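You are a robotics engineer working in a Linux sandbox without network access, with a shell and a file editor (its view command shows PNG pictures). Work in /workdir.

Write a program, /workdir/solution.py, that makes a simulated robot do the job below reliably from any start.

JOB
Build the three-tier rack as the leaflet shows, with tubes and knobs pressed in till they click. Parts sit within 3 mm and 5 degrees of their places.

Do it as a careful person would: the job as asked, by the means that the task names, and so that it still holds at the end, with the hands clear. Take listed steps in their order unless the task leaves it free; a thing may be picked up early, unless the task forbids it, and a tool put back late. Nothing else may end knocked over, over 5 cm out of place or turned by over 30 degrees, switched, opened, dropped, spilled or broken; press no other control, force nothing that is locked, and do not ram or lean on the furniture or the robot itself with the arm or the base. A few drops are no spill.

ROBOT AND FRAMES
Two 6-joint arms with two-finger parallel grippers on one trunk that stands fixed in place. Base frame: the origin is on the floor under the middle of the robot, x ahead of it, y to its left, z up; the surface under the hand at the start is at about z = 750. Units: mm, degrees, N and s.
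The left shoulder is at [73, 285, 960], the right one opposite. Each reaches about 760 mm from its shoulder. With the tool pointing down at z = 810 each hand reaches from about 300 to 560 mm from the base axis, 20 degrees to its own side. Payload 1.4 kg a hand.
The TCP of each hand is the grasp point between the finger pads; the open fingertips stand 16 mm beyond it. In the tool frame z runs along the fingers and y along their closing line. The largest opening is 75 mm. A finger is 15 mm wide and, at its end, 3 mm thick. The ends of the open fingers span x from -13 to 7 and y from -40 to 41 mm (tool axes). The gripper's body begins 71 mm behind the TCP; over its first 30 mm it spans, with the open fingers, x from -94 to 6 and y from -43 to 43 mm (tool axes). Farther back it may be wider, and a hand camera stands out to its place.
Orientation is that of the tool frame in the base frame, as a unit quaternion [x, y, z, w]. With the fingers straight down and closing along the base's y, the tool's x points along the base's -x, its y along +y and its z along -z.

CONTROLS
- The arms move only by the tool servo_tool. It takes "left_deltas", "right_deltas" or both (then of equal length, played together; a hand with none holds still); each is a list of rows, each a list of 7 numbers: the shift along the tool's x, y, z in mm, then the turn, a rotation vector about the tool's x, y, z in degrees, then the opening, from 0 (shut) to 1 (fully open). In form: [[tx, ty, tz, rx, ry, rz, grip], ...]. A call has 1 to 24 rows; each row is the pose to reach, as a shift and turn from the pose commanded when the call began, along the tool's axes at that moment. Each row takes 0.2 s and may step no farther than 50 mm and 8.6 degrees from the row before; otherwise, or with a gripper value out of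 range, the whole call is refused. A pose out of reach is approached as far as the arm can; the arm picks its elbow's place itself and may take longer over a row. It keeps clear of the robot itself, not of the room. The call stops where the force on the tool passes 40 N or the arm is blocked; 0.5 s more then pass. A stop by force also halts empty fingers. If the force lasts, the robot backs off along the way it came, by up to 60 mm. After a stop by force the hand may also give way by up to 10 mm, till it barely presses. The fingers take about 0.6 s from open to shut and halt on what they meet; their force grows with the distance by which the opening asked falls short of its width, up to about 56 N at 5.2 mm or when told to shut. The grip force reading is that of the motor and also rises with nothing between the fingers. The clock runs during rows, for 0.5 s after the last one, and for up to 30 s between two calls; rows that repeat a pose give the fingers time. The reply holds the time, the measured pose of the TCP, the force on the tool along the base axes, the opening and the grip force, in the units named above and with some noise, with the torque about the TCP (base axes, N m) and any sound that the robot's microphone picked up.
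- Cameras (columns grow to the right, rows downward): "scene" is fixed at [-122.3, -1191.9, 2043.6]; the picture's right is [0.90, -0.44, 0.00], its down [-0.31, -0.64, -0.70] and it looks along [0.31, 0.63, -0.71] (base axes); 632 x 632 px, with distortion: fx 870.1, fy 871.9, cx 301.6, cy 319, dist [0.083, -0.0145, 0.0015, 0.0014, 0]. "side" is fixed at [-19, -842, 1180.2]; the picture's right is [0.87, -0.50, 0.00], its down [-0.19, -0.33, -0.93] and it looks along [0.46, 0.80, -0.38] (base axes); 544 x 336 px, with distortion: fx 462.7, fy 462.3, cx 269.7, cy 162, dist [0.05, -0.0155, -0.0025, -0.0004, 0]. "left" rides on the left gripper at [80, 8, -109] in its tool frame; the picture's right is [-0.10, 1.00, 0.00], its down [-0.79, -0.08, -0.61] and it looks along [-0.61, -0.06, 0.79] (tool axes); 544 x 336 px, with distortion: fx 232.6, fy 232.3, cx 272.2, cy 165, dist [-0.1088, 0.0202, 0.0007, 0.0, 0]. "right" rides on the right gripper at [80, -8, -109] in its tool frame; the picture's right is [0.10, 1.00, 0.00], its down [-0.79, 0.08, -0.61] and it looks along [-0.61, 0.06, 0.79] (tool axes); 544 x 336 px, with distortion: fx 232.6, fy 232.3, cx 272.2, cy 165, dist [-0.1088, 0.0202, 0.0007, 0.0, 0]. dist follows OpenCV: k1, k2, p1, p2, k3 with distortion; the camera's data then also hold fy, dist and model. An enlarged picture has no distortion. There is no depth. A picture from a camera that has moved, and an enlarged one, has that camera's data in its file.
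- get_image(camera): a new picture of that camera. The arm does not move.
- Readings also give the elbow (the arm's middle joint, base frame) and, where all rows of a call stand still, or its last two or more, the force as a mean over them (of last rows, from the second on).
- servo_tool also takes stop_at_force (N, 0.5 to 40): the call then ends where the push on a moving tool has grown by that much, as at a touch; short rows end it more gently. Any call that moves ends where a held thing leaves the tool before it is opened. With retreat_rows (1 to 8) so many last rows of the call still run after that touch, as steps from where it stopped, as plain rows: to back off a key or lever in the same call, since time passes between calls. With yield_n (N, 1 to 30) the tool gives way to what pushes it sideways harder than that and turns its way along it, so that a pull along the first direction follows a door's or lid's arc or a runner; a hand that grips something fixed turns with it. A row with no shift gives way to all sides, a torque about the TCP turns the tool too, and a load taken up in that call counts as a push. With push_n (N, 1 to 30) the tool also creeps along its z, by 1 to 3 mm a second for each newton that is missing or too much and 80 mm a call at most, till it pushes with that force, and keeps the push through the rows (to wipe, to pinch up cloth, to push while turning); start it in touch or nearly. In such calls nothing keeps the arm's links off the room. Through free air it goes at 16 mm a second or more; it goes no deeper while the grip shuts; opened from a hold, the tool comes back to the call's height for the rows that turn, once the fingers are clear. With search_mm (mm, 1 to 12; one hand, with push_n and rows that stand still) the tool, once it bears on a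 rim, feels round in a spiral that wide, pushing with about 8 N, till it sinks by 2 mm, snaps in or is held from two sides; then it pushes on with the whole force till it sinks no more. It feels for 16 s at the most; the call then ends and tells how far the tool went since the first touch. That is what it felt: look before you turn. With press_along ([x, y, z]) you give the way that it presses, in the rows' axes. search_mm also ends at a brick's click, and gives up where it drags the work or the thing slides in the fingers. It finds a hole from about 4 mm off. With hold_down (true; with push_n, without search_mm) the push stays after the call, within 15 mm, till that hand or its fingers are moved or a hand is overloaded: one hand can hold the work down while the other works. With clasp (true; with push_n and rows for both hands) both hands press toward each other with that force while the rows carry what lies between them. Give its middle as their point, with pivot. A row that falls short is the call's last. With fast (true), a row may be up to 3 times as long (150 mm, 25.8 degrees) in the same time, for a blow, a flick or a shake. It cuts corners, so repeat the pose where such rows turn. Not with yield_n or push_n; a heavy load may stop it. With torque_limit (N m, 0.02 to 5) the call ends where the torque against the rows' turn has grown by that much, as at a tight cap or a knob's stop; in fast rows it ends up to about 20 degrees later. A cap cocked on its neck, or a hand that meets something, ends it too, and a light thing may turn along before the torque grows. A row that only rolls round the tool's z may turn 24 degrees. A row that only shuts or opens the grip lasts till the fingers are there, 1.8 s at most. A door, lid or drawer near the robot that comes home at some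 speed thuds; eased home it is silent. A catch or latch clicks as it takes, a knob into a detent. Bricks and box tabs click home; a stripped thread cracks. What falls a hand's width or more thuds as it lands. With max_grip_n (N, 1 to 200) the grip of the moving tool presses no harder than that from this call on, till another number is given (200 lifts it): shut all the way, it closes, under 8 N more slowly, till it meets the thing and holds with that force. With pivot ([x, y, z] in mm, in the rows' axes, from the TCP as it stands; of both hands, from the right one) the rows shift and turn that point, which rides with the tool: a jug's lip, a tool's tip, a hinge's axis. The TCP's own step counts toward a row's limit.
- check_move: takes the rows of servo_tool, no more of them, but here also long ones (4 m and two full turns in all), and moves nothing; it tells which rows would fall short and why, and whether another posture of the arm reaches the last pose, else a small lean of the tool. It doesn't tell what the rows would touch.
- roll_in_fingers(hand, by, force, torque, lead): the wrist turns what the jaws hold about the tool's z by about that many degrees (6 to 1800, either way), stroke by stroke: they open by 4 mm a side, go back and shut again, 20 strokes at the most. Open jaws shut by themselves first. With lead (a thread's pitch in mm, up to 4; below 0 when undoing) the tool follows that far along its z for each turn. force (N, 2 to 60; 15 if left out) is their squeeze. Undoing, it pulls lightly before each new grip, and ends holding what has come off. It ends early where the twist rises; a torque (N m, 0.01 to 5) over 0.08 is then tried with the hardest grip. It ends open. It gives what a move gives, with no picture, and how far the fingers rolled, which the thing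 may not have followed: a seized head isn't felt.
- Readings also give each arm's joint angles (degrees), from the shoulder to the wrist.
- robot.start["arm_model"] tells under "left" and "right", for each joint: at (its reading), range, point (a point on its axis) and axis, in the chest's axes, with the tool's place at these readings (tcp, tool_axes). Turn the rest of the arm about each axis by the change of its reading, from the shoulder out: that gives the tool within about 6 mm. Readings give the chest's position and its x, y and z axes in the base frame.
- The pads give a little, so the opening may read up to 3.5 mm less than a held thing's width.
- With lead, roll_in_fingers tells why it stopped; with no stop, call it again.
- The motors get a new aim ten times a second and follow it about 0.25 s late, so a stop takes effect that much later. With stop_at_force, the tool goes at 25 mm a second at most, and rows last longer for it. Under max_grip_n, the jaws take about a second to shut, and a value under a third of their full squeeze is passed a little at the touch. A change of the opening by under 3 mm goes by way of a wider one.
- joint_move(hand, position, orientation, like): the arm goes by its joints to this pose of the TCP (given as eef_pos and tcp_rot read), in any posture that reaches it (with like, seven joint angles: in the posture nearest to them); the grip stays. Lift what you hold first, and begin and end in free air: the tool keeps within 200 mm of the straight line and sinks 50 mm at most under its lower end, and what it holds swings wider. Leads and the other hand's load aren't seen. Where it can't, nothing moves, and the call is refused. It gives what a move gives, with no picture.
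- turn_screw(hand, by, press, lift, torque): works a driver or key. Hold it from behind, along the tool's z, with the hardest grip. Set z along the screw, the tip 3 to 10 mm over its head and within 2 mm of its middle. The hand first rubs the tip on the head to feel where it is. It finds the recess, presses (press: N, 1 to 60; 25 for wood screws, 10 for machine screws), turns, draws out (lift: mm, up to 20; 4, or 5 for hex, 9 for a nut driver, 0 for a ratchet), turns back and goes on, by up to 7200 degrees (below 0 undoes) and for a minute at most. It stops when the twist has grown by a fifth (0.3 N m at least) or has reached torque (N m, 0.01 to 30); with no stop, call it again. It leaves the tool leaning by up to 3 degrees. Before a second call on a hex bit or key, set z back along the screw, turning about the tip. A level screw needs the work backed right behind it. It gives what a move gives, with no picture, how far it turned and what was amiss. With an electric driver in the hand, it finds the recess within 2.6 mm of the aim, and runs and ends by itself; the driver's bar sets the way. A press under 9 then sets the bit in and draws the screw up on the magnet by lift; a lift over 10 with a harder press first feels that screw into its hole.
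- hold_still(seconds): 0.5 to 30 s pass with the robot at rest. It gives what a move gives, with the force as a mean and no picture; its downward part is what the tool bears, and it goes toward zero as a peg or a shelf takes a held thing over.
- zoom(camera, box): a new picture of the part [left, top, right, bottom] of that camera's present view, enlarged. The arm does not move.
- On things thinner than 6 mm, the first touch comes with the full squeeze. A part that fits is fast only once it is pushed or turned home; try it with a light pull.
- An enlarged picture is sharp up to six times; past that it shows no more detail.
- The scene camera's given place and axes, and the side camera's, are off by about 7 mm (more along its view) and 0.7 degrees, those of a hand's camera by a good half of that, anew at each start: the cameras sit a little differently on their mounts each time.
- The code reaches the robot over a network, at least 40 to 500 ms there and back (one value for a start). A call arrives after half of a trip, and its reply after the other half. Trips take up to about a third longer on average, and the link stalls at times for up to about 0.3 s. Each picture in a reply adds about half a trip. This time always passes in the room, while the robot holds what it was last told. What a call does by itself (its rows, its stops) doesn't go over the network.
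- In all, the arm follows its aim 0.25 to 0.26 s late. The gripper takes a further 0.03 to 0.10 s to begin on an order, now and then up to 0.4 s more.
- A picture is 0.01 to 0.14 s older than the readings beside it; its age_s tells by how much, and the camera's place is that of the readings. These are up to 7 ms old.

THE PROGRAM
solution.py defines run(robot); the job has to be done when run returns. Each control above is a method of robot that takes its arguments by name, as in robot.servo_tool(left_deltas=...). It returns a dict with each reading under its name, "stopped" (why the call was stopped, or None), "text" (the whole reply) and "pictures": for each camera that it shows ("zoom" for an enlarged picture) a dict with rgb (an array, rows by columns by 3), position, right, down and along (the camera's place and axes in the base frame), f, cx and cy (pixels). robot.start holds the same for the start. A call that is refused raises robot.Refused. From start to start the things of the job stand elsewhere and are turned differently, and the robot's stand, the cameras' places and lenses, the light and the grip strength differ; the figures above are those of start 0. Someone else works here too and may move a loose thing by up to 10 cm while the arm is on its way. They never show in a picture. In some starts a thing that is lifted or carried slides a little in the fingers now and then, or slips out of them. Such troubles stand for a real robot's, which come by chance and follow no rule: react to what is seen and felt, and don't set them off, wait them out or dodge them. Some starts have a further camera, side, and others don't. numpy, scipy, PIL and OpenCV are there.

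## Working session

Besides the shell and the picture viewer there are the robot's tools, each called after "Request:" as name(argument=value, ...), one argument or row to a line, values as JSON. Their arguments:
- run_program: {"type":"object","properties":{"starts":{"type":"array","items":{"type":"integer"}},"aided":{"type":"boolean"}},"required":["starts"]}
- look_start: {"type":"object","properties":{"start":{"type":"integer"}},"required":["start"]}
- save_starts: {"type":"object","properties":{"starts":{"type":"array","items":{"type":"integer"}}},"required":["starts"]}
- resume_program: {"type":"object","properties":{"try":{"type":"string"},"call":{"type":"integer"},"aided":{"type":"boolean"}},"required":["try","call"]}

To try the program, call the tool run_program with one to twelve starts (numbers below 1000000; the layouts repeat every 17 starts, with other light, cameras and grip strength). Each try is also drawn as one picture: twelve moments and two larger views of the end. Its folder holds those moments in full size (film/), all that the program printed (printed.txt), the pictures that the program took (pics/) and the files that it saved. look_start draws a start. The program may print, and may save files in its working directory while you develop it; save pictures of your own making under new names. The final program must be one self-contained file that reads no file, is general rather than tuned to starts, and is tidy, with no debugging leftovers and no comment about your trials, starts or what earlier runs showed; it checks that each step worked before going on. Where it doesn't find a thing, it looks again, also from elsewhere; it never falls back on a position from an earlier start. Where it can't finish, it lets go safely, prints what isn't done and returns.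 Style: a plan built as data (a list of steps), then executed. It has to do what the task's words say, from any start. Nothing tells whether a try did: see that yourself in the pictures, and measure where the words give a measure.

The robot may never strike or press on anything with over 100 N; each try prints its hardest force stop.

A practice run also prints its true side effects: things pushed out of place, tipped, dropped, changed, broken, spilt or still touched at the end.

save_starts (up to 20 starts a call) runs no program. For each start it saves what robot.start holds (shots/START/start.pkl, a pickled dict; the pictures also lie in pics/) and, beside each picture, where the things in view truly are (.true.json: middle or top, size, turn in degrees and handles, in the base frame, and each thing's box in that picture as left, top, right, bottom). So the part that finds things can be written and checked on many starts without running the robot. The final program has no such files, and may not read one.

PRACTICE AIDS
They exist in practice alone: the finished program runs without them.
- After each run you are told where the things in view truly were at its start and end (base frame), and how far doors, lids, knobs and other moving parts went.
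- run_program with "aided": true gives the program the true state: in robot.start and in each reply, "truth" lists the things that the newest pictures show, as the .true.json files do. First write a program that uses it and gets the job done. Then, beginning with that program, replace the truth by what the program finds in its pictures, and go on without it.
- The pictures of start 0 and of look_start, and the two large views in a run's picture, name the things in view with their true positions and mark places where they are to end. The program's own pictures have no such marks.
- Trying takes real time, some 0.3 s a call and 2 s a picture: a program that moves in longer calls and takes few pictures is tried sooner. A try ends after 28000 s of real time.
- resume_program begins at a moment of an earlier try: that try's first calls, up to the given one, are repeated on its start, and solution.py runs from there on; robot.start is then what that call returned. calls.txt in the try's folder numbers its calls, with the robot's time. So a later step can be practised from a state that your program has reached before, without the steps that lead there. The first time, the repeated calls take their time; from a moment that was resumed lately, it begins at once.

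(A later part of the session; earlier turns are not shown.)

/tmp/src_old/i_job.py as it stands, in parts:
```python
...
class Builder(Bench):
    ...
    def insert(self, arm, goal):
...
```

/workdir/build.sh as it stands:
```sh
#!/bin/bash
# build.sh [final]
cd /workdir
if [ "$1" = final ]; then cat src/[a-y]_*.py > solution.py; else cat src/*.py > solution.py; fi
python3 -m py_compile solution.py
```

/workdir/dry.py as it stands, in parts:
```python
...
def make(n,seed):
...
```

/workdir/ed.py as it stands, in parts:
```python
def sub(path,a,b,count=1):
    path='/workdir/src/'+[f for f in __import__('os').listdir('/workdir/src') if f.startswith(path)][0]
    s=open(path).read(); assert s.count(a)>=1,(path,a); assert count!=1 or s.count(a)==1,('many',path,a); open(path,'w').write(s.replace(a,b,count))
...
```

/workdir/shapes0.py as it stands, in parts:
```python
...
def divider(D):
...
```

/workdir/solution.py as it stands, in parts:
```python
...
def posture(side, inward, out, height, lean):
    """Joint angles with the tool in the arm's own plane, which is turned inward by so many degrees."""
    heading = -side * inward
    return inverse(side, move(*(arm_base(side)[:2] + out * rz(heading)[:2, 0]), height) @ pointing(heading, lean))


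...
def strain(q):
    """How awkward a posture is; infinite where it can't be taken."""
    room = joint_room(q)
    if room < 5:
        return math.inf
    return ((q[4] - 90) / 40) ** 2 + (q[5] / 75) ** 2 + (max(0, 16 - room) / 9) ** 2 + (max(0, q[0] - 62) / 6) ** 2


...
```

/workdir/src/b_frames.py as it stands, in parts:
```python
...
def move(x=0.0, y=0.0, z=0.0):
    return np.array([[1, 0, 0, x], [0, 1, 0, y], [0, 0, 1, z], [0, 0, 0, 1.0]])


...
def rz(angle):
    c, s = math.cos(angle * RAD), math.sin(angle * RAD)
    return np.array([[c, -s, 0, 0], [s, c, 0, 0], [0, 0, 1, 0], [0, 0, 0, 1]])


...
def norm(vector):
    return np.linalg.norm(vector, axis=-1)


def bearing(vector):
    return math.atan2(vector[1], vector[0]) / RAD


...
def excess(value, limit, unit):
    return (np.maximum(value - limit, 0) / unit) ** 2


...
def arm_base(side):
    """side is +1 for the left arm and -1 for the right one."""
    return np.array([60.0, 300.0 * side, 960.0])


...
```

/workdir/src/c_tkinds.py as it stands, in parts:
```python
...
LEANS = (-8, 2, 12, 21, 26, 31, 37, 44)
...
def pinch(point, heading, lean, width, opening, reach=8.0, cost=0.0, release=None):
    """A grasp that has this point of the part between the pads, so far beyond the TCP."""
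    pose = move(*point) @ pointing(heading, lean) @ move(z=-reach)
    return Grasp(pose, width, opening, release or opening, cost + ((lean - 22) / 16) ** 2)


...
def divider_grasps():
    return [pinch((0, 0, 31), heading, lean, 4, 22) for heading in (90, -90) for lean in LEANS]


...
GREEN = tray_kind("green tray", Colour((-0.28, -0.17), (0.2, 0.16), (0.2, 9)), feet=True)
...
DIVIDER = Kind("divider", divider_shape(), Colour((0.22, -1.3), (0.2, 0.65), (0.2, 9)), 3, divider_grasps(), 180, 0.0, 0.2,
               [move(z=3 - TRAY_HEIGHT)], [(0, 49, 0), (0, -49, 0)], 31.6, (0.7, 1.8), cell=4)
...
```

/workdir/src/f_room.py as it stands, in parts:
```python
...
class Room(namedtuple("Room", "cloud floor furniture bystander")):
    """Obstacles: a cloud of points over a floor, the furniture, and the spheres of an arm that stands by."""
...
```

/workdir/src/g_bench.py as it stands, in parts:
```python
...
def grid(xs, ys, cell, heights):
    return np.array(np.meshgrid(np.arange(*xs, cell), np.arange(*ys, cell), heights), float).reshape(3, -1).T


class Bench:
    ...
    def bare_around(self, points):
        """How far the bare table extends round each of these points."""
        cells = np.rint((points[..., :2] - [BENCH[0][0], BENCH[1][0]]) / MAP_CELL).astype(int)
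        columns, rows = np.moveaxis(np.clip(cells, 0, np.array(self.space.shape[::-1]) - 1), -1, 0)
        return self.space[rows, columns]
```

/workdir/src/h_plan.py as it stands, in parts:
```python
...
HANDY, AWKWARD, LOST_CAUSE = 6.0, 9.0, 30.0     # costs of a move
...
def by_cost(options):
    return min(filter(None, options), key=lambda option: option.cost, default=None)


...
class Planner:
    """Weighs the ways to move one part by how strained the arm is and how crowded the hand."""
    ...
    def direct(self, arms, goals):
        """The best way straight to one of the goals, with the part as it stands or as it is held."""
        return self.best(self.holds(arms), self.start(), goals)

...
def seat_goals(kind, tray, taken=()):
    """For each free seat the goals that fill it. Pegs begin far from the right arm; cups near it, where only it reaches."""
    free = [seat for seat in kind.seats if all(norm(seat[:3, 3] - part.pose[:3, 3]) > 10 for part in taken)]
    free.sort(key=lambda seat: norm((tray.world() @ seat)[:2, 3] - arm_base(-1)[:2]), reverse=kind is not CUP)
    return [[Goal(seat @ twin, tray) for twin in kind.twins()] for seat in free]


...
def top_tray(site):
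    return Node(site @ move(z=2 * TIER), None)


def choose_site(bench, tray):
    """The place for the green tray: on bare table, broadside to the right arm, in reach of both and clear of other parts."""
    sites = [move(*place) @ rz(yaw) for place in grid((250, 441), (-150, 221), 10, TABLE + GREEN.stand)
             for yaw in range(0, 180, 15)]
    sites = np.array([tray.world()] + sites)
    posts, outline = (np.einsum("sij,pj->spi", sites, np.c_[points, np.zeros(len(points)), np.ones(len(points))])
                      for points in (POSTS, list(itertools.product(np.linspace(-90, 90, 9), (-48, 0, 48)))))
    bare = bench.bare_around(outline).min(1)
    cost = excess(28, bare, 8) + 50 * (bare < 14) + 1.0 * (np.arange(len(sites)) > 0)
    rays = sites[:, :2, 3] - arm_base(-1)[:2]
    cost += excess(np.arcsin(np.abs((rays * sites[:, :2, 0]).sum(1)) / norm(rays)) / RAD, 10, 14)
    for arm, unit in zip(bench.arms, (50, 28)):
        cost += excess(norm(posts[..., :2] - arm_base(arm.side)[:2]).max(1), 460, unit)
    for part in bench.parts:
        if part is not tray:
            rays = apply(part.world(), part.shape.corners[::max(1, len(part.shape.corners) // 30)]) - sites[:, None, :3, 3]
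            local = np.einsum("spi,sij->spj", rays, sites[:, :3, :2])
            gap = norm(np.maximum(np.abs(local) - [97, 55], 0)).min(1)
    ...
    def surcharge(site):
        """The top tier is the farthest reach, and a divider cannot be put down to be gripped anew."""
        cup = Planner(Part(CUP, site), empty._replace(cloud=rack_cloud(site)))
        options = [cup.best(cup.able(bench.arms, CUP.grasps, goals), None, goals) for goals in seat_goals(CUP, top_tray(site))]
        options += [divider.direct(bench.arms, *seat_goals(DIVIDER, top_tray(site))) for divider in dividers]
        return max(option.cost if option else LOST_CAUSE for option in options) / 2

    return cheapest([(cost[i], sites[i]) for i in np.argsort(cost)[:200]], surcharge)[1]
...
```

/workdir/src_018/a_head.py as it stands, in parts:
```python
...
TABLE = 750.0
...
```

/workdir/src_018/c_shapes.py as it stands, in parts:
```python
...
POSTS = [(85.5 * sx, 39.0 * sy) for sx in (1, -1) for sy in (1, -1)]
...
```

```bash
cd /workdir; cat src/j_job.py src/z_dev.py
```

```text
# ---------------------------------------------------------------- the job

ROUNDS, TROUBLES = 16, 7    # for one step


class Builder(Bench):
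    def __init__(self, robot):
        super().__init__(robot)
        self.site, self.trays, self.refusal = None, [], robot.Refused

    def loose(self, kind):
        return [part for part in self.parts if part.kind is kind and part.parent is None and part.seat is None]

    def holder(self):
        return next((arm for arm in self.arms if arm.held), None)

    # ---- deciding

    def planner(self, part, foresee=False):
        """A planner for a part on the bench as it is, or as it will be once the rack stands."""
        if not foresee:
            return Planner(part, self.room([part]))
        room = self.room([p for p in self.parts if p is part or p.kind not in (CUP, KNOB)])
        return Planner(part, room._replace(cloud=np.vstack([room.cloud, rack_cloud(self.site, part.kind is CUP)])))

    def detour(self, planner, later, goals):
        """The best way to stand a part where it is handier, or else to turn a fallen one to where it can be righted."""
        part = planner.part
        places = free_places(self, part, np.vstack([planner.room.cloud, later.room.cloud]))
        stands = part.kind not in (TUBE, DIVIDER)
        option = planner.detour(self.arms, places, later, goals) if stands else None
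        if option is None and part.fall:
            return planner.detour(self.arms, places, planner, table_goals(part.kind, places[:4]) if stands else goals, part.fall)
        return option

    def choose(self, parts, seats):
        """The best way to fill one of the seats with one of the parts, or else to put a part where it is handier."""
        planners = [self.planner(part) for part in sorted(parts, key=lambda p: norm(p.middle() - self.site[:3, 3]))[:4]]
        best = by_cost(option._replace(cost=option.cost + 2 * rank + 0.3 * order)
                       for rank, goals in enumerate(seats) for order, planner in enumerate(planners)
                       if (option := planner.direct(self.arms, goals)))
        for planner in planners:
            if best is None or best.cost > AWKWARD:
                option = self.detour(planner, planner, sum(seats, []))
                best = by_cost([best, option and option._replace(cost=option.cost + 5)])
        if best is None:
            for part in parts:
                if part.parent is None and part.kind is not GREEN:
                    self.lose(part)
            raise Trouble(f"there is no way to take a {parts[0].kind.name} to its place")
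        return best

    def at_hand(self, kind):
        """The parts of a kind to go on with: the one in hand, or else the loose ones."""
        if arm := self.holder():
            if arm.held.kind is kind:
                return [arm.held]
            self.put_away(arm)
        if not self.loose(kind):
            self.search([kind])
        if not self.loose(kind):
            raise Trouble(f"no {kind.name} is to be seen")
        return self.loose(kind)

    def astray(self, part):
        """Whether a loose part has ended up on the rack or in it."""
        x, y, _ = np.abs(apply(inv(self.site), part.middle()))
        return x < 115 and y < 55

    def spare_one(self, dividers):
        """All but the divider that best allows the far reach to the top tray."""
        goals, = seat_goals(DIVIDER, top_tray(self.site))
        best = by_cost(self.planner(part).direct(self.arms, goals) for part in dividers)
        return [part for part in dividers if best is None or part is not best.part]

    # ---- taking and letting go

    def pick(self, option):
        """Measure the part from above and take it. Says whether it was still where the option assumed."""
        arm, part, grasp = option.arm, option.part, option.grasp

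        def tool(height=0.0):
            return move(z=height) @ part.world() @ grasp.pose

        def stayed(expected, shift):
            change = offset(tool(), expected)
            return norm(change[:3]) < shift and norm(change[3:]) < 7

        expected = tool()
        with arm.heading_for(expected):
            self.travel(arm, arm.joints(tool(HOVER)))
            arm.set_grip(grasp.opening)
            if self.locate(arm, part) is not part or not stayed(expected, 12):
                return False
            arm.trust_look()
            expected = tool()
            arm.slide(tool(HOVER - 15), tool(22))
            arm.settle(2.0)
            arm.slide(tool(), pace=6)
            arm.settle(1.5)
            seen = self.fit([self.view(arm, part.corners(12))], [part])
            if not (stayed(expected, 5) if seen else arm.setbacks_near(expected)):
                arm.rise(HOVER)
                raise Trouble(f"the {part.kind.name} is not between the fingers")
            if not arm.take(part, grasp):
                arm.rise(HOVER)
                self.lose(part)
                self.phantoms.append(part)
                raise Trouble(f"the fingers did not close on the {part.kind.name}")
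        arm.rise(HOVER)
        arm.check_hold()
        self.fit([self.view(arm, part.corners(12))], [part])
        return True

    def set_down(self, arm, goal):
        """Stand the part in hand on the table, and measure it there."""
        part = arm.held

        def tool(height):
            return move(z=height) @ goal.pose @ inv(part.pose)

        with arm.heading_for(tool(0)):
            self.travel(arm, arm.joints(tool(HOVER)))
            arm.check_hold()
            self.fit([self.view(arm, part.corners(12))], [part])
            arm.slide(tool(HOVER - 15), tool(12))
            arm.settle(1.5)
            arm.slide(tool(-4), pace=4)
        arm.let_go()
        arm.rise(HOVER)
        self.locate(arm, part)

    def put_away(self, arm):
        """Stand the part in hand at any free place."""
        planner, kind = self.planner(arm.held), arm.held.kind
        places, fall = free_places(self, arm.held, planner.room.cloud), arm.held.fall
        lying = [Goal(move(*place) @ posture, None) for place in places for posture in kind.postures(30, fall)]
        option = planner.direct([arm], lying if fall else table_goals(kind, places))
        if option is None:
            raise Trouble(f"there is no place to put the {kind.name} down")
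        self.set_down(arm, option.goal)

    def carry_out(self, option):
        """Take the part, unless it is in hand, and put it where the option says. Says whether it is now seated."""
        if option.arm.held or self.pick(option):
            if option.goal.tray:
                Fitting(self, option.arm, option.goal).run()
                return True
            self.set_down(option.arm, option.goal)
        return False

    # ---- the actions of the plan; each makes one move at most and says whether its step is done

    def clear_site(self, step):
        """Move the parts of a kind out from where the rack is to stand."""
        footprint = KDTree(rack_cloud(self.site)[:, :2])
        for part in self.at_hand(step.kind):
            if part.parent or footprint.query(apply(part.world(), part.shape.cloud)[:, :2])[0].min() < 22:
                goals = sum(seat_goals(step.kind, top_tray(self.site)), [])
                option = self.detour(self.planner(part), self.planner(part, foresee=True), goals)
                if option is None:
                    raise Trouble(f"a {part.kind.name} is in the way and cannot be moved")
                return self.carry_out(option)
        return True

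    def found_rack(self, step):
        """Stand the green tray level at the site."""
        tray, = self.at_hand(step.kind)
        pose = tray.world()
        turn = min(angle_between(pose[:3, 0], sign * self.site[:3, 0]) for sign in (1, -1))
        if tray.parent or norm(pose[:3, 3] - self.site[:3, 3]) > 14 or turn > 8 or angle_between(pose[:3, 2], UP) > 2.5:
            return self.carry_out(self.choose([tray], [[Goal(self.site @ twin, None) for twin in GREEN.twins()]]))
        tray.seat, tray.drift = Goal(pose, None), RACK_DRIFT
        self.site, self.trays = pose, [tray]
        return True

    def lay_ready(self, step):
        """While there is still room, put the parts of a kind where each can go straight to its seat on the top tray."""
        seats = seat_goals(step.kind, top_tray(self.site))
        planners = {part: self.planner(part, foresee=True) for part in self.at_hand(step.kind)}
        for goals in seats[:len(planners)]:
            best = None if self.holder() else by_cost(planner.direct(self.arms, goals) for planner in planners.values())
            if best is None or best.cost > HANDY:
                option = by_cost(self.detour(self.planner(part), planner, goals) for part, planner in planners.items())
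                if option and (self.holder() or option.cost < (best.cost - 2 if best else LOST_CAUSE)):
                    return self.carry_out(option)
            if best:
                del planners[best.part]
        return not self.holder()

    def fill_seat(self, step):
        """Put one more part of a kind into its seat."""
        tray = self.trays[step.tier]
        seats = seat_goals(step.kind, tray, [part for part in self.parts if part.parent is tray])
        self.site, parts = self.trays[0].world(), self.at_hand(step.kind)
        parts = [part for part in parts if self.astray(part)] or parts
        option = self.choose(self.spare_one(parts) if step.kind is DIVIDER and len(parts) > 1 else parts, seats)
        seated = self.carry_out(option)
        if seated and step.kind in TRAYS:
            self.trays.append(option.part)
        return seated

    # ---- running the plan

    def prepare(self):
        self.calibrate()
        self.survey()
        self.site = choose_site(self, self.at_hand(GREEN)[0])

    def perform(self, step):
        """Repeat a step's action till it is done, backing off after any trouble."""
        troubles = 0
        for _ in range(ROUNDS):
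            try:
                self.back_off()
                if getattr(self, step.action)(step):
                    return
            except (Trouble, self.refusal) as trouble:
                troubles += 1
                print("Starting over:", trouble)
                if troubles == TROUBLES:
                    break
        if step.needed:
            raise Trouble(f"the {step.kind.name} did not get to its place")

    def back_off(self):
        """Get the hands into free air, and look for whatever has been lost."""
        for arm in self.arms:
            if arm.held and not arm.holds():
                self.lose(arm.held)
                arm.held = None
                arm.set_grip(arm.grasp.opening)
            if self.room([arm.held]).clearance(arm, arm.q, arm.opening, arm.load()) < 8:
                arm.relax()
                arm.rise(55)
        if self.lost and not self.holder():
            kinds, self.lost = [part.kind for part in self.lost], []
            self.search(kinds)

    def finish(self):
        """Put down whatever is still in hand, and take the hands away."""
        for _ in range(3):
            try:
                self.back_off()
                if arm := self.holder():
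                    self.put_away(arm)
                for arm in self.arms:
                    self.park(arm)
                return
            except (Trouble, self.refusal) as trouble:
                print("Clearing the hands again:", trouble)


def run(robot):
    builder, to_do = Builder(robot), list(PLAN)
    try:
        builder.prepare()
        while to_do:
            builder.perform(to_do[0])
            del to_do[0]
    except (Trouble, robot.Refused) as trouble:
        print("Giving up:", trouble)
    builder.finish()
    missing = [f"{step.kind.name} (tier {step.tier + 1})" for step in to_do if step.needed]
    print("Not in place: " + ", ".join(missing) if missing else "The rack is built.")
# ================================================================ DEV ONLY
import pickle as _pk, time as _tm, os as _os, traceback as _tb, sys as _sys
np.set_printoptions(precision=1, suppress=True, linewidth=170, sign=' ')
class _D: log=None; n=0; calls=0; t=0; fits=0; truth={}; save=True; pics=[]
def L(*a):
    if _D.log is None:_D.log=open('log.txt','w')
    print(f'[{_D.calls} {_D.t:.0f}s]',*a,file=_D.log,flush=True)
class _Rec:
    keep=True
    def __init__(s,r):s._r=r;s.start=r.start;s.Refused=r.Refused;s._f=open('rec.pkl' if s.keep else '/dev/null','wb');s._keep('start',{},r.start)
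    def _keep(s,name,kw,rep):
        _D.t=rep.get('time_s',_D.t);d=dict(rep);d.pop('text',None)
        d['pictures']={k:{**p,'rgb':cv2.imencode('.png',p['rgb'])[1]} for k,p in (rep.get('pictures') or {}).items() if k in('left','right','zoom')}
        _pk.dump((name,kw,d),s._f);s._f.flush()
        for t in rep.get('truth') or []:_D.truth.setdefault(t['name'],[]).append(t)
    def __getattr__(s,name):
        def f(**kw):
            rep=getattr(s._r,name)(**kw);_D.calls+=1;s._keep(name,kw,rep)
            if rep.get('stopped') or rep.get('heard'):L(name,'STOP',rep.get('stopped'),'HEARD',rep.get('heard'))
            return rep
        return f
def draw_fit(f,name):
    ims=[]
    for v in f.views:
        im=(255*(np.clip(v.image[:,:,::-1],0,255)/255)**.6).astype(np.uint8).copy()
        for t in f.traces:
            if t.view is v:
                e=t.rows@f.step;w=t.window(.6);pl,st=t.match(e,w/2)
                for u,ok in zip(t.pixels+t.normals*e[:,None],(abs(pl-e)<w)&(st>.4)):cv2.circle(im,tuple(np.round(u*16).astype(int)),12,(0,255,0) if ok else (0,0,255),-1,cv2.LINE_AA,4)
        ims.append(cv2.resize(im,(544,336)))
    cv2.imwrite(name,np.hstack(ims),[cv2.IMWRITE_JPEG_QUALITY,85])
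_Fit=Fit.__init__
def _fit(s,views,parts,scenery=(),rank=0):
    t=_tm.process_time();_Fit(s,views,parts,scenery,rank);_D.fits+=1
    nm=lambda p:getattr(getattr(p,'kind',None),'name','fingers').split()[0]
    if views[0].lens.distortion is None or nm(parts[0])=='fingers':
        L(f'  fit{_D.fits} r{rank} {_tm.process_time()-t:.2f}s s{s.surprise():.1f}',*[f'{nm(p)} {s.quality(p):.2f}'+str([f"{a:.2f}/{len(t.points)}" for t,a in s.shares.items() if t.part is p]).replace("'","") for p in parts],parts[0].world()[:3,3],f'col {colour_share(views[0],parts[0]):.2f}' if hasattr(parts[0],'kind') else '')
        if _D.save:draw_fit(s,f'f{_D.fits:03d}.jpg')
Fit.__init__=_fit
_sb=Bench.solve_bias
def _solve(s,sights,tray):
    w=_sb(s,sights,tray);L('bias',*[np.r_[a.bias,offset(a.footing@move(*arm_base(a.side)),move(*arm_base(a.side)))[:5]].round(1).tolist() for a in s.arms],w,tray.pose[:3,3]);return w
Bench.solve_bias=_solve
def show_parts(b):
    for p in b.parts:
        T=p.world();L('part',p.kind.name,p.middle(),f'yaw {bearing(T[:3,0]):.1f} tilt {angle_between(T[:3,2],UP):.1f} bottom {p.bottom():.1f}')
def _wrap(cls,name,after=None,before=None):
    f=getattr(cls,name)
    def g(s,*a,**k):
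        if before:before(s,*a,**k)
        r=f(s,*a,**k)
        if after:after(s,r,*a,**k)
        return r
    setattr(cls,name,g)
def _tool(T):
    return f'{T[:3,3]} hd {bearing(-T[:3,0]+T[:3,2]*1e-3):.0f} lean {angle_between(T[:3,2],-UP):.0f}'
def _opt(o):
    return f'{o.part.kind.name} at {o.part.middle()} {o.arm.name} cost {o.cost:.1f} pick {_tool(o.part.world()@o.grasp.pose)} place {_tool(o.goal.world()@o.grasp.pose)} {"seat" if o.goal.tray else "TABLE"}'
_wrap(Builder,'pick',lambda s,r,o:L('picked',r,f'open {o.arm.opening:.1f}','inhand',offset(inv(o.part.pose),o.grasp.pose) if r else ''),lambda s,o:L('PICK',_opt(o)))
_wrap(Fitting,'watch',lambda s,r:L('watch',len(s.eyes),str(r).replace('\n',''),'rot',offset(inv(s.goal.world())@s.part.world(),np.eye(4))[3:],'miss',s.arm.miss()[:3],'inhand',offset(inv(s.part.pose),s.arm.grasp.pose) if s.arm.held else '','aim',s.aim))
_wrap(Arm,'push',lambda s,r,f,p:L('push',f,s.hand.pose[:3,3],s.heard))
_wrap(Arm,'set_grip',lambda s,r,o:L('grip',s.name,o,f'{s.opening:.1f}','miss',s.miss()))
_wrap(Bench,'travel',lambda s,r,a,q:L('travel',a.name,_tool(a.hand.pose),'miss',a.miss()[:3]))
def _surveyed(s,r):
    show_parts(s);L('missing',{k.name:s.missing(k) for k in KINDS if s.missing(k)})
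_wrap(Bench,'survey',_surveyed)
def draw_map(s,name):
    im=cv2.cvtColor((60+np.clip(s.space,0,40)*2+80*(s.space>0)).astype(np.uint8),cv2.COLOR_GRAY2BGR);im=cv2.resize(im,None,fx=3,fy=3,interpolation=0)
    for c,col in [(s.fixtures,(0,120,200)),(rack_cloud(s.site)[::5],(255,0,0))]+[(apply(p.world(),p.shape.cloud),(0,0,255)) for p in s.parts]:
        for u in ((c[:,:2]-[BENCH[0][0],BENCH[1][0]])*3/MAP_CELL+1).astype(int):cv2.circle(im,tuple(u),0,col)
    cv2.imwrite(name,im.transpose(1,0,2)[::-1,::-1])
class _P(_pk.Pickler):
    def persistent_id(s,o):
        if isinstance(o,Kind):return 'K'+o.name
        if isinstance(o,Shape):return 'S'+[k.name for k in KINDS if k.shape is o][0]
        if isinstance(o,_Rec):return 'R'
        if isinstance(o,type) and issubclass(o,Exception):return 'CTrouble'
        if isinstance(o,type) and o.__module__==__name__:return 'C'+o.__name__
class _U(_pk.Unpickler):
    def persistent_load(s,i):
        if i=='R':return s.robot
        if i[0]=='C':return globals()[i[1:]]
        k=[k for k in KINDS if k.name==i[1:]][0];return k if i[0]=='K' else k.shape
def load_state(path,robot=None):
    u=_U(open(path,'rb'));u.robot=robot;return u.load()
def _save(s,n):
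    _P(open(f'state_{_D.calls:04d}.pkl','wb')).dump((n,_D.calls,s))
def _act(name):
    f=getattr(Builder,name)
    def act(s,step):
        _save(s,_D.n)
        try:return f(s,step)
        except Trouble as e:L('TROUBLE',repr(e),'|'.join(f.name for f in _tb.extract_tb(e.__traceback__)[1:] if f.name not in('g','f')));raise
    setattr(Builder,name,act)
for _n in {s.action for s in PLAN}:_act(_n)
_perform=Builder.perform
def _per(s,step):
    if _D.n<0:draw_map(s,'map.png');L('site',s.site[:3,3],bearing(s.site[:3,0]));_D.n=0
    L('======== STEP',_D.n,step.action,step.kind.name,step.tier)
    _perform(s,step)
    _D.n+=1
    if _D.n>=_D.stop:raise SystemExit
Builder.perform=_per
_run=run
def run(robot):
    t=_tm.process_time();R=_Rec(robot);_D.n=-1
    cfg={};exec(open('/workdir/dev.cfg').read(),cfg);_D.stop=cfg.get('stop',99)
    if cfg.get('exp'):
        g=dict(globals());exec(open(cfg['exp']).read(),g);return g['exp'](R)
    if cfg.get('peek'):
        for c in ('left','right'):robot.get_image(camera=c)
        for c,bx in cfg['peek'].items():robot.zoom(camera=c,box=bx)
        return
    try:
        if robot.start['time_s']>0:
            import glob
            best=None
            for path in cfg['resume']:
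                st=load_state(path,R)
                d=sum(norm(np.delete(np.array(robot.start[a.name+'_joint angles']),2)-a.reading) for a in st[2].arms) if 'left_joint angles' in robot.start else 0
                if best is None or d<best[0]:best=(d,st,path)
            _D.n,_D.calls,b=best[1];L('resume',best[2],best[0])
            for step in PLAN[_D.n:]:b.perform(step)
            b.finish()
        else:_run(R)
    except SystemExit:pass
    except Exception:L(_tb.format_exc());print(_tb.format_exc()[-400:])
    import resource;print(f'step {_D.n} calls {_D.calls} sim {_D.t:.0f}s cpu {_tm.process_time()-t:.0f}s mem {resource.getrusage(0).ru_maxrss//1024}')
```

```bash
cd /workdir; cat dry.py; cat dryall.sh; cat /tmp/w/d1.py; cat st.py; cat ed.py; cat lint.py; ls runs | tail -30; df -h /workdir | tail -1
```

```text
"""dry.py LAYOUT... : kinematic dry run of the plan (no vision) on true layouts with random knobs"""
import sys,os,json,time;os.makedirs('/tmp/w',exist_ok=True);os.chdir('/tmp/w');sys.path.insert(0,'/workdir')
import solution as S
from solution import *
import pickle
S._D.save=False;S._D.stop=99;S._save=lambda *a:None;S.draw_map=lambda *a:None
V=os.environ.get('V');LOG=[]
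def L(*a):
    t=' '.join(map(str,a));LOG.append(t)
    if V and (V=='2' or not t.startswith(('travel','grip','watch','push','picked'))):print(t[:200],flush=True)
S.L=L
ref=pickle.load(open('/workdir/dryref.pkl','rb'))
def make(n,seed):
    st=pickle.load(open(f'/workdir/shots/{n}/start.pkl','rb'))
    class R:start=st;Refused=KeyError
    b=Builder(R);T=json.load(open(f'/workdir/shots/{n}/pics/000_scene.true.json'))['things']
    sh=np.mean([t['centre'] for t in T if 'tube' in t['name']],0)[:2]-[532.5,-350]
    for t in T:
        k=[k for k in KINDS if k.name.split()[0] in t['name']];k=DIVIDER if 'divider' in t['name'] else k[0]
        z={TUBE:772,DIVIDER:758,CUP:750}.get(k,796);P=move(*t['centre'][:2],z)@rz(t['yaw'])
        if k is DIVIDER:P=move(*t['centre'][:2],z)@rz(90)
        if k is CUP:P=P@move(-4)
        b.parts.append(Part(k,P))
    rng=np.random.default_rng(seed*100+n);b.note_stands()
    while b.missing(KNOB):
        p=rng.uniform((300,-450),(690,-60))
        if p[0]>630 and p[1]>-280:continue
        p+=sh
        if norm(b.room().cloud[:,:2]-p).min()>24:b.parts.append(Part(KNOB,move(*p,768)))
    b.space=cv2.warpAffine(ref,np.float32([[1,0,sh[0]/5],[0,1,sh[1]/5]]),ref.shape[::-1])
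    b.floor=TABLE+55;b.block=sh+[532.5,-350];b.furniture=furniture([sh+[532.5,-350]])
    for a in b.arms:a.calibrated=True;a.note(posture(a.side,*PARKED));a.aim=a.q;a.command=a.q
    return b
ROWS=[0]
def send(s,cs):
    cs=list(cs);ROWS[0]+=len(cs)+3;s.command=cs[-1]
    s.opening=s.grip if s.grip>0 else s.grasp.width-1
    if not getattr(s,'pushing',0):s.note(cs[-1])
Arm.send=send;Arm.command_for=lambda s,q:q
def push(s,f,p):s.heard=True
Arm.push=push
Bench.view=lambda s,a,p=None:ROWS.__setitem__(0,ROWS[0]+2)
def nosearch(*a,**k):raise SystemExit('SEARCH '+[l for l in LOG if l.startswith('TROUBLE')][-1]+f' {sys.argv[1]} step {S._D.n}')
Bench.search=nosearch
Bench.fit=lambda s,*a,**k:True
ov=S.viewpoint;NOVIEW=[]
def vp(*a):
    r=ov(*a)
    if r is None:NOVIEW.append(S._D.n)
    return r
S.viewpoint=vp
if __name__=='__main__':
  for n in map(int,sys.argv[1:]):
    LOG.clear();NOVIEW.clear();ROWS[0]=0;t=time.time();b=make(n,int(os.environ.get('SEED',0)));S._D.n=-1;res='ok'
    try:
        b.site=choose_site(b,b.loose(GREEN)[0])
        for step in PLAN:b.perform(step)
        b.finish()
    except Trouble as e:res='FAIL'
    costs=[(l.split()[1][:2]+l.split(' cost ')[0].split()[-1][0].upper()+l.split(' cost ')[1].split()[0]+('*' if 'TABLE' in l else '')) for l in LOG if l.startswith('PICK')]
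    print(n,res,'step',S._D.n,f'{time.time()-t:.0f}s sim {ROWS[0]*.2:.0f}s site',b.site[:2,3],f'{bearing(b.site[:3,0]):.0f}','noview',NOVIEW,' '.join(costs),set(l[8:] for l in LOG if l.startswith('TROUBLE')),flush=True)
#!/bin/bash
cd /workdir; for n in ${@:-0 1 2 3 4 5 6 7 8 9 10 11 12 13 14 15 16}; do echo $n; done | xargs -P2 -I{} sh -c 'timeout 250 python3 dry.py {} 2>&1 | grep -v "^Starting" | tail -3 || echo {} timeout' | sed -u 's/ diR[0-9.]* tuR[0-9.]* tuR[0-9.]* tuR[0-9.]* tuR[0-9.]*//g'
import sys;sys.path.insert(0,'/workdir')
from dry import *
import dry
n,step=int(sys.argv[1]),int(sys.argv[2]);b=make(n,0);S._D.n=-1;b.site=choose_site(b,b.loose(GREEN)[0])
for s in PLAN[:step]:b.perform(s)
s=PLAN[step];tray=b.trays[s.tier];seats=seat_goals(s.kind,tray,[p for p in b.parts if p.parent is tray])
print('site',b.site[:2,3],bearing(b.site[:3,0]),[g[0].world()[:3,3] for g in seats]);print(*[l[:130] for l in LOG if l.startswith('PICK')][-3:],sep='\n')
def parts(arm,T,o):
    q=arm.reach(T)
    if strain(q)==math.inf:return None
    l,h=arm_spheres(arm.side,q)
    return f'str {strain(q):.1f} guard {guard_gap(arm.side,q,o):.0f} own {sphere_gap(np.vstack([l[-2:],h]),l[:3])+10:.0f} all {pl.room.clearance(arm,q,o):.0f}'
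for p in b.loose(s.kind)[:1]:
    pl=b.planner(p);print(p.middle());out=[]
    if s.kind is DIVIDER:
      for arm in b.arms:
        for g in s.kind.grasps:
            a=parts(arm,p.world()@g.pose,g.opening)
            if a:print(arm.name,S._tool(p.world()@g.pose),a,[parts(arm,G.arrival(s.kind)@g.pose,22) for G in seats[0]])
    else:
      for arm in b.arms[1:]:
        for g in s.kind.grasps:
            T=seats[0][0].world()@g.pose;a=parts(arm,T,34)
            if a and int(a.split()[-1])>-8 and float(a.split()[1])<6:print(arm.name,S._tool(T)[-16:],a,'| up',parts(arm,move(z=39)@T,34))
import sys,re,glob
for d in sorted(glob.glob(f'/workdir/runs/{sys.argv[1]}_*'),key=lambda d:int(d.split('start')[1])):
    out=[];cur=None
    for l in open(d+'/log.txt'):
        m=re.match(r'\[(\d+) (\d+)s\] (.*)',l)
        if not m:continue
        t=int(m[2]);x=m[3]
        if x.startswith('===='):
            w=x.split();cur=dict(n=w[2],k=w[4][:2],t=t,w=0,p=0,T=0,u=0);out.append(cur)
        elif cur:
            cur['w']+=x.startswith('watch');cur['p']+=x.startswith('PICK');cur['T']+=x.startswith('TROUBLE');cur['u']+=x.startswith('push')
    print(d.split('_')[-1],f't0={out[0]["t"] if out else 0} end={t}',' '.join(f"{c['n']}{c['k']}:"+(f"w{c['w']}" if c['w'] else '')+(f"P{c['p']}" if c['p']!=1 or not c['w'] else '')+(f"u{c['u']}" if c['u']>1 else '')+(f"T{c['T']}" if c['T'] else '') for c in out if c['p'] or c['T']))
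def sub(path,a,b,count=1):
    path='/workdir/src/'+[f for f in __import__('os').listdir('/workdir/src') if f.startswith(path)][0]
    s=open(path).read(); assert s.count(a)>=1,(path,a); assert count!=1 or s.count(a)==1,('many',path,a); open(path,'w').write(s.replace(a,b,count))
def between(path,a,b,new):
    """replace from the start of a up to (not including) b"""
    path='/workdir/src/'+[f for f in __import__('os').listdir('/workdir/src') if f.startswith(path)][0]
    s=open(path).read(); i=s.index(a); j=s.index(b,i+1) if b else len(s); open(path,'w').write(s[:i]+new+s[j:])
import ast,builtins,sys
src=open('/workdir/solution.py').read();t=ast.parse(src)
names={n.id for n in ast.walk(t) if isinstance(n,ast.Name) and isinstance(n.ctx,ast.Store)}|{n.name for n in ast.walk(t) if isinstance(n,(ast.FunctionDef,ast.ClassDef))}|{a.arg for n in ast.walk(t) if isinstance(n,ast.arguments) for a in n.args+n.kwonlyargs+[x for x in (n.vararg,n.kwarg) if x]}|{(a.asname or a.name) for n in ast.walk(t) if isinstance(n,(ast.Import,ast.ImportFrom)) for a in n.names}|{n.name for n in ast.walk(t) if isinstance(n,ast.ExceptHandler)}
used={n.id for n in ast.walk(t) if isinstance(n,ast.Name) and isinstance(n.ctx,ast.Load)}
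print('undefined',used-names-set(dir(builtins)))
attrs={n.attr for n in ast.walk(t) if isinstance(n,ast.Attribute) and isinstance(n.ctx,ast.Load)}
stored={n.attr for n in ast.walk(t) if isinstance(n,ast.Attribute) and isinstance(n.ctx,ast.Store)}
print('unused',{n for n in names|stored if n and n not in used|attrs and not n.startswith('_')})
own={n.attr for n in ast.walk(t) if isinstance(n,ast.Attribute) and isinstance(n.value,ast.Name) and n.value.id in('self','arm','bench','part','kind','watcher','view','fit')}
print('no such attr',own-stored-names)
014_start1
014_start12
014_start2
014_start4
014_start5
015_start2
016_start2
016_start3
016_start4
016_start6
016_start7
016_start8
017_start17
017_start20
017_start22
017_start26
017_start27
017_start29
018_start18
018_start19
018_start21
018_start23
018_start24
018_start25
018_start28
018_start31
018_start32
018_start33
019_start0
020_start0
/dev/vda        252G  4.4G   77G   6% /
```

View /workdir/start0/pics/000_scene.png

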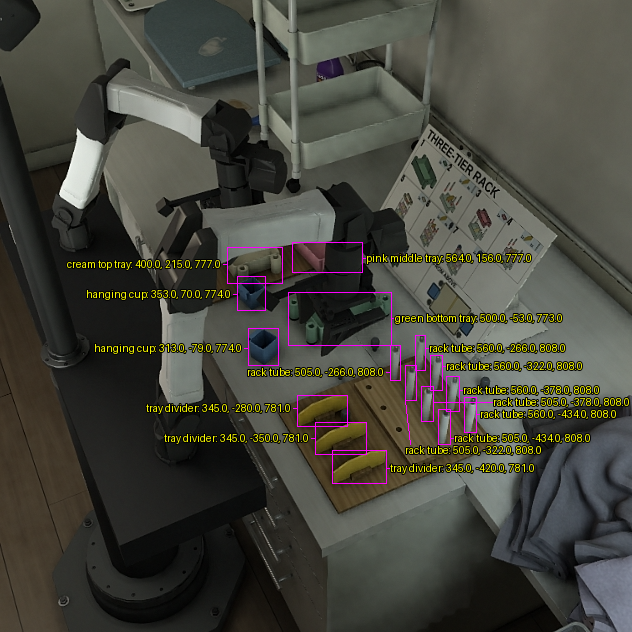

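```bash
cd /workdir; cp -r src src_020; python3 - <<'E'
from ed import *
sub('c_t','''    return [pinch((0, 0, 31), heading, lean, 4, 22) for heading in (90, -90) for lean in LEANS]
''','''    return [pinch((0, y * s, 31), 90 * s, lean, 4, 22, cost=(y / 14) ** 2) for y in (0, 18, -18) for s in (1, -1) for lean in LEANS]
''')
sub('h_','''    cost = excess(28, bare, 8) + 50 * (bare < 14) + 1.0 * (np.arange(len(sites)) > 0)
''','''    cost = excess(28, bare, 8) + 50 * (bare < 14) + excess(235, posts[..., 0].min(1), 10) + 1.0 * (np.arange(len(sites)) > 0)
''')
sub('h_','''        options += [divider.direct(bench.arms, *seat_goals(DIVIDER, top_tray(site))) for divider in dividers]
        return max(option.cost if option else LOST_CAUSE for option in options) / 2
''','''        options.append(by_cost(divider.direct(bench.arms, *seat_goals(DIVIDER, top_tray(site))) for divider in dividers))
        return max(option.cost / 2 if option else LOST_CAUSE for option in options)
''')
E
./build.sh; time ./dryall.sh 1 8 12 14 2 0
```

```text
SEARCH TROUBLE Trouble('there is no way to take a divider to its place') fill_seat|choose 1 step 17
8 ok step 24 58s sim 860s site [320. -20.] -30 noview [] cuR4.6* knL2.3* grL0.9* piL1.7 crL2.2 diR5.8 knR2.9 knR2.8 knR3.1 knL3.6 cuL3.5 cuL37.1* cuL35.4* cuL10.2* cuR2.9 set()
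SEARCH TROUBLE Trouble('there is no way to take a divider to its place') fill_seat|choose 12 step 17
14 ok step 24 65s sim 838s site [ 320.    0.] 135 noview [] cuL5.1* knL2.1* grL0.8* cuL7.7* cuL5.1* piL0.4 crL1.4 diR4.6 knR3.0 knR3.1 knR2.3 knL4.7 cuR6.1 cuL4.9 set()
2 ok step 24 53s sim 827s site [ 320.   80.] -30 noview [] knL2.2* grL0.7* cuL5.6* cuL11.6* piL3.1 crL1.4 diR1.2 knL4.1 knR4.8 knR2.8 knR4.6 cuL5.5 cuR10.4 set()
0 ok step 24 29s sim 806s site [340. -10.] 150 noview [] cuR2.7* cuR2.7* grL1.1* cuR5.0* piL1.4 crL2.0 diR0.6 knR3.0 knR3.6 knR2.5 knR2.9 cuR4.0 cuR2.5 set()
real	2m33.340s
user	4m44.429s
sys	0m0.609s
```

```bash
cd /workdir; (python3 /tmp/w/d1.py 1 17 > /tmp/w/a.txt 2>&1 &) ; python3 /tmp/w/d1.py 12 17 2>&1 | cut -c1-220 | head -40; sleep 3; head -8 /tmp/w/a.txt | cut -c1-220
```

```text
site [ 320.   80.] -29.99999999999999 [array([ 320.,   80.,  983.])]
PICK tube at [ 455. -234.  809.] right cost 0.0 pick [ 453.9 -234.2  828.8] hd 10 lean 21 place [ 373.9    2.7  961.8] hd 50 lean 
PICK tube at [ 510. -234.  809.] right cost 0.5 pick [ 508.7 -234.2  828.7] hd 10 lean 26 place [ 226.5   87.7  961.7] hd 90 lean 
PICK cream tray at [ 353.  415.  777.] left cost 1.2 pick [ 300.5  446.   783.5] hd 88 lean 21 place [  372.    111.8  1005.5] hd 
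[ 295. -220.  781.]
left [ 289.4 -220.   794.8] hd 0 lean 44 str 6.9 guard -30 own 229 all -30 [None, None]
left [ 271.4 -220.   794.8] hd 0 lean 44 str 8.0 guard -30 own 228 all -30 [None, None]
right [ 296.1 -220.   796.9] hd 0 lean 8 str 0.0 guard 88 own 89 all 11 [None, None]
right [ 294.7 -220.   797. ] hd -0 lean 2 str 0.0 guard 60 own 72 all 12 [None, None]
right [ 293.3 -220.   796.8] hd 0 lean 12 str 0.1 guard 31 own 62 all 14 [None, None]
right [ 292.1 -220.   796.5] hd 0 lean 21 str 0.4 guard 5 own 62 all 5 [None, None]
right [ 291.5 -220.   796.2] hd 0 lean 26 str 1.2 guard -9 own 59 all -9 [None, None]
right [ 314.1 -220.   796.9] hd 0 lean 8 str 0.0 guard 100 own 97 all 13 [None, None]
right [ 312.7 -220.   797. ] hd -0 lean 2 str 0.0 guard 71 own 87 all 14 [None, None]
right [ 311.3 -220.   796.8] hd 0 lean 12 str 0.1 guard 42 own 76 all 14 [None, None]
right [ 310.1 -220.   796.5] hd 0 lean 21 str 0.1 guard 15 own 74 all 12 [None, None]
right [ 309.5 -220.   796.2] hd 0 lean 26 str 0.5 guard 1 own 70 all 1 [None, None]
right [ 308.9 -220.   795.9] hd 0 lean 31 str 1.5 guard -12 own 55 all -12 ['str 1.0 guard 246 own 138 all 40', None]
right [ 278.1 -220.   796.9] hd 0 lean 8 str 0.0 guard 77 own 73 all 11 [None, None]
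right [ 276.7 -220.   797. ] hd -0 lean 2 str 0.1 guard 51 own 57 all 12 [None, None]
right [ 275.3 -220.   796.8] hd 0 lean 12 str 0.1 guard 25 own 50 all 14 [None, None]
right [ 274.1 -220.   796.5] hd 0 lean 21 str 0.9 guard 3 own 52 all 3 [None, None]
site [ 320.   80.] -29.99999999999999 [array([ 320.,   80.,  983.])]
PICK tube at [ 455. -234.  809.] right cost 0.0 pick [ 453.9 -234.2  828.8] hd 10 lean 21 place [ 373.9    2.7  961.8] hd 50 lean 
PICK tube at [ 510. -234.  809.] right cost 0.5 pick [ 508.7 -234.2  828.7] hd 10 lean 26 place [ 226.5   87.7  961.7] hd 90 lean 
PICK cream tray at [ 326.  357.  777.] left cost 1.2 pick [ 304.7  299.9  783.5] hd -49 lean 21 place [  318.5    19.1  1005.5] hd
[ 295. -220.  781.]
left [ 289.4 -220.   794.8] hd 0 lean 44 str 6.9 guard -30 own 229 all -30 [None, None]
left [ 271.4 -220.   794.8] hd 0 lean 44 str 8.0 guard -30 own 228 all -30 [None, None]
right [ 296.1 -220.   796.9] hd 0 lean 8 str 0.0 guard 88 own 89 all 11 [None, None]
```

```bash
cd /workdir; cat > /tmp/w/r1.py <<'E'
import sys;sys.path.insert(0,'/workdir')
from solution import *
print('z    ',*[f'{d:4d}' for d in range(260,521,20)])
for z in (1022,1040,1055,1065,1078,1090):
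    print(z,' ',*[f'{next((l for l in range(-10,60) if strain(posture(-1,40,d,z,l))<math.inf),99):4d}' for d in range(260,521,20)])
E
python3 /tmp/w/r1.py
```

```text
z      260  280  300  320  340  360  380  400  420  440  460  480  500  520
1022      3    4    5    6    7    9   10   12   14   17   19   23   27   31
1040      8    8    8    9   10   12   13   15   17   19   22   26   30   34
1055     11   11   12   12   13   15   16   18   20   22   24   28   32   36
1065     13   14   14   14   15   17   18   19   21   23   26   30   34   37
1078     17   16   17   17   18   19   20   22   24   26   28   32   36   39
1090     19   19   19   20   20   21   22   24   26   28   31   34   38   41
```

```bash
cd /workdir; cat > /tmp/w/s1.py <<'E'
import sys;sys.path.insert(0,'/workdir')
from dry import *
b=make(int(sys.argv[1]),0);bench=b
sites = [move(*place) @ rz(yaw) for place in grid((250, 441), (-150, 221), 10, TABLE + GREEN.stand) for yaw in range(0, 180, 15)]
sites=np.array(sites)
posts, outline = (np.einsum("sij,pj->spi", sites, np.c_[points, np.zeros(len(points)), np.ones(len(points))]) for points in (POSTS, list(itertools.product(np.linspace(-90, 90, 9), (-48, 0, 48)))))
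bare = bench.bare_around(outline).min(1)
far=norm(posts[..., :2] - arm_base(-1)[:2]).max(1)
ok=(bare>=14)&(posts[...,0].min(1)>215)&(far<570)
empty = Room(np.zeros((0, 3)), TABLE, [], None)
dividers = [Planner(part, empty) for part in bench.parts if part.kind is DIVIDER]
res=[]
for s,f,br in zip(sites[ok],far[ok],bare[ok]):
    o=by_cost(d.direct(bench.arms,*seat_goals(DIVIDER, top_tray(s))) for d in dividers)
    if o:res.append((f,s[:2,3],round(bearing(s[:3,0])),br,o.arm.name,round(o.cost,1)))
print(ok.sum(),len(res));[print(f'{r[0]:.0f}',*r[1:]) for r in sorted(res,key=lambda r:r[0])[:25]]
E
time python3 /tmp/w/s1.py 12
```

```text
313 40
529 [ 310.   60.] 15 20.0 left 9.1
540 [ 310.   70.] 30 15.0 left 3.5
541 [ 280.   90.] 75 15.0 left 3.7
546 [ 300.   90.] 60 15.0 left 3.1
546 [ 290.   90.] 75 15.0 left 3.7
546 [ 320.   70.] 30 14.0 left 3.7
549 [ 310.   80.] 30 25.0 left 3.5
549 [ 280.  100.] 75 25.0 left 3.6
551 [ 300.   90.] 75 15.0 left 3.7
552 [ 310.   90.] 60 15.0 left 3.2
554 [ 300.  100.] 60 25.0 left 3.1
554 [ 290.  100.] 75 25.0 left 3.5
554 [ 320.   80.] 30 21.968998 left 3.6
555 [ 310.   90.] 45 15.0 left 3.1
557 [ 310.   90.] 75 15.0 left 3.7
557 [ 310.   90.] 30 35.0 left 3.5
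558 [ 320.   90.] 60 15.0 left 3.2
558 [ 280.  110.] 75 35.0 left 3.5
560 [ 300.  100.] 75 25.0 left 3.5
560 [ 310.  100.] 60 25.0 left 3.1
560 [ 330.   80.] 30 20.0 left 3.8
561 [ 320.   90.] 45 15.0 left 3.2
562 [ 300.  110.] 60 35.0 left 3.0
562 [ 320.   90.] 75 15.0 left 3.7
563 [ 320.   90.] 30 31.968998 left 3.6
real	0m3.825s
user	0m3.806s
sys	0m0.071s
```

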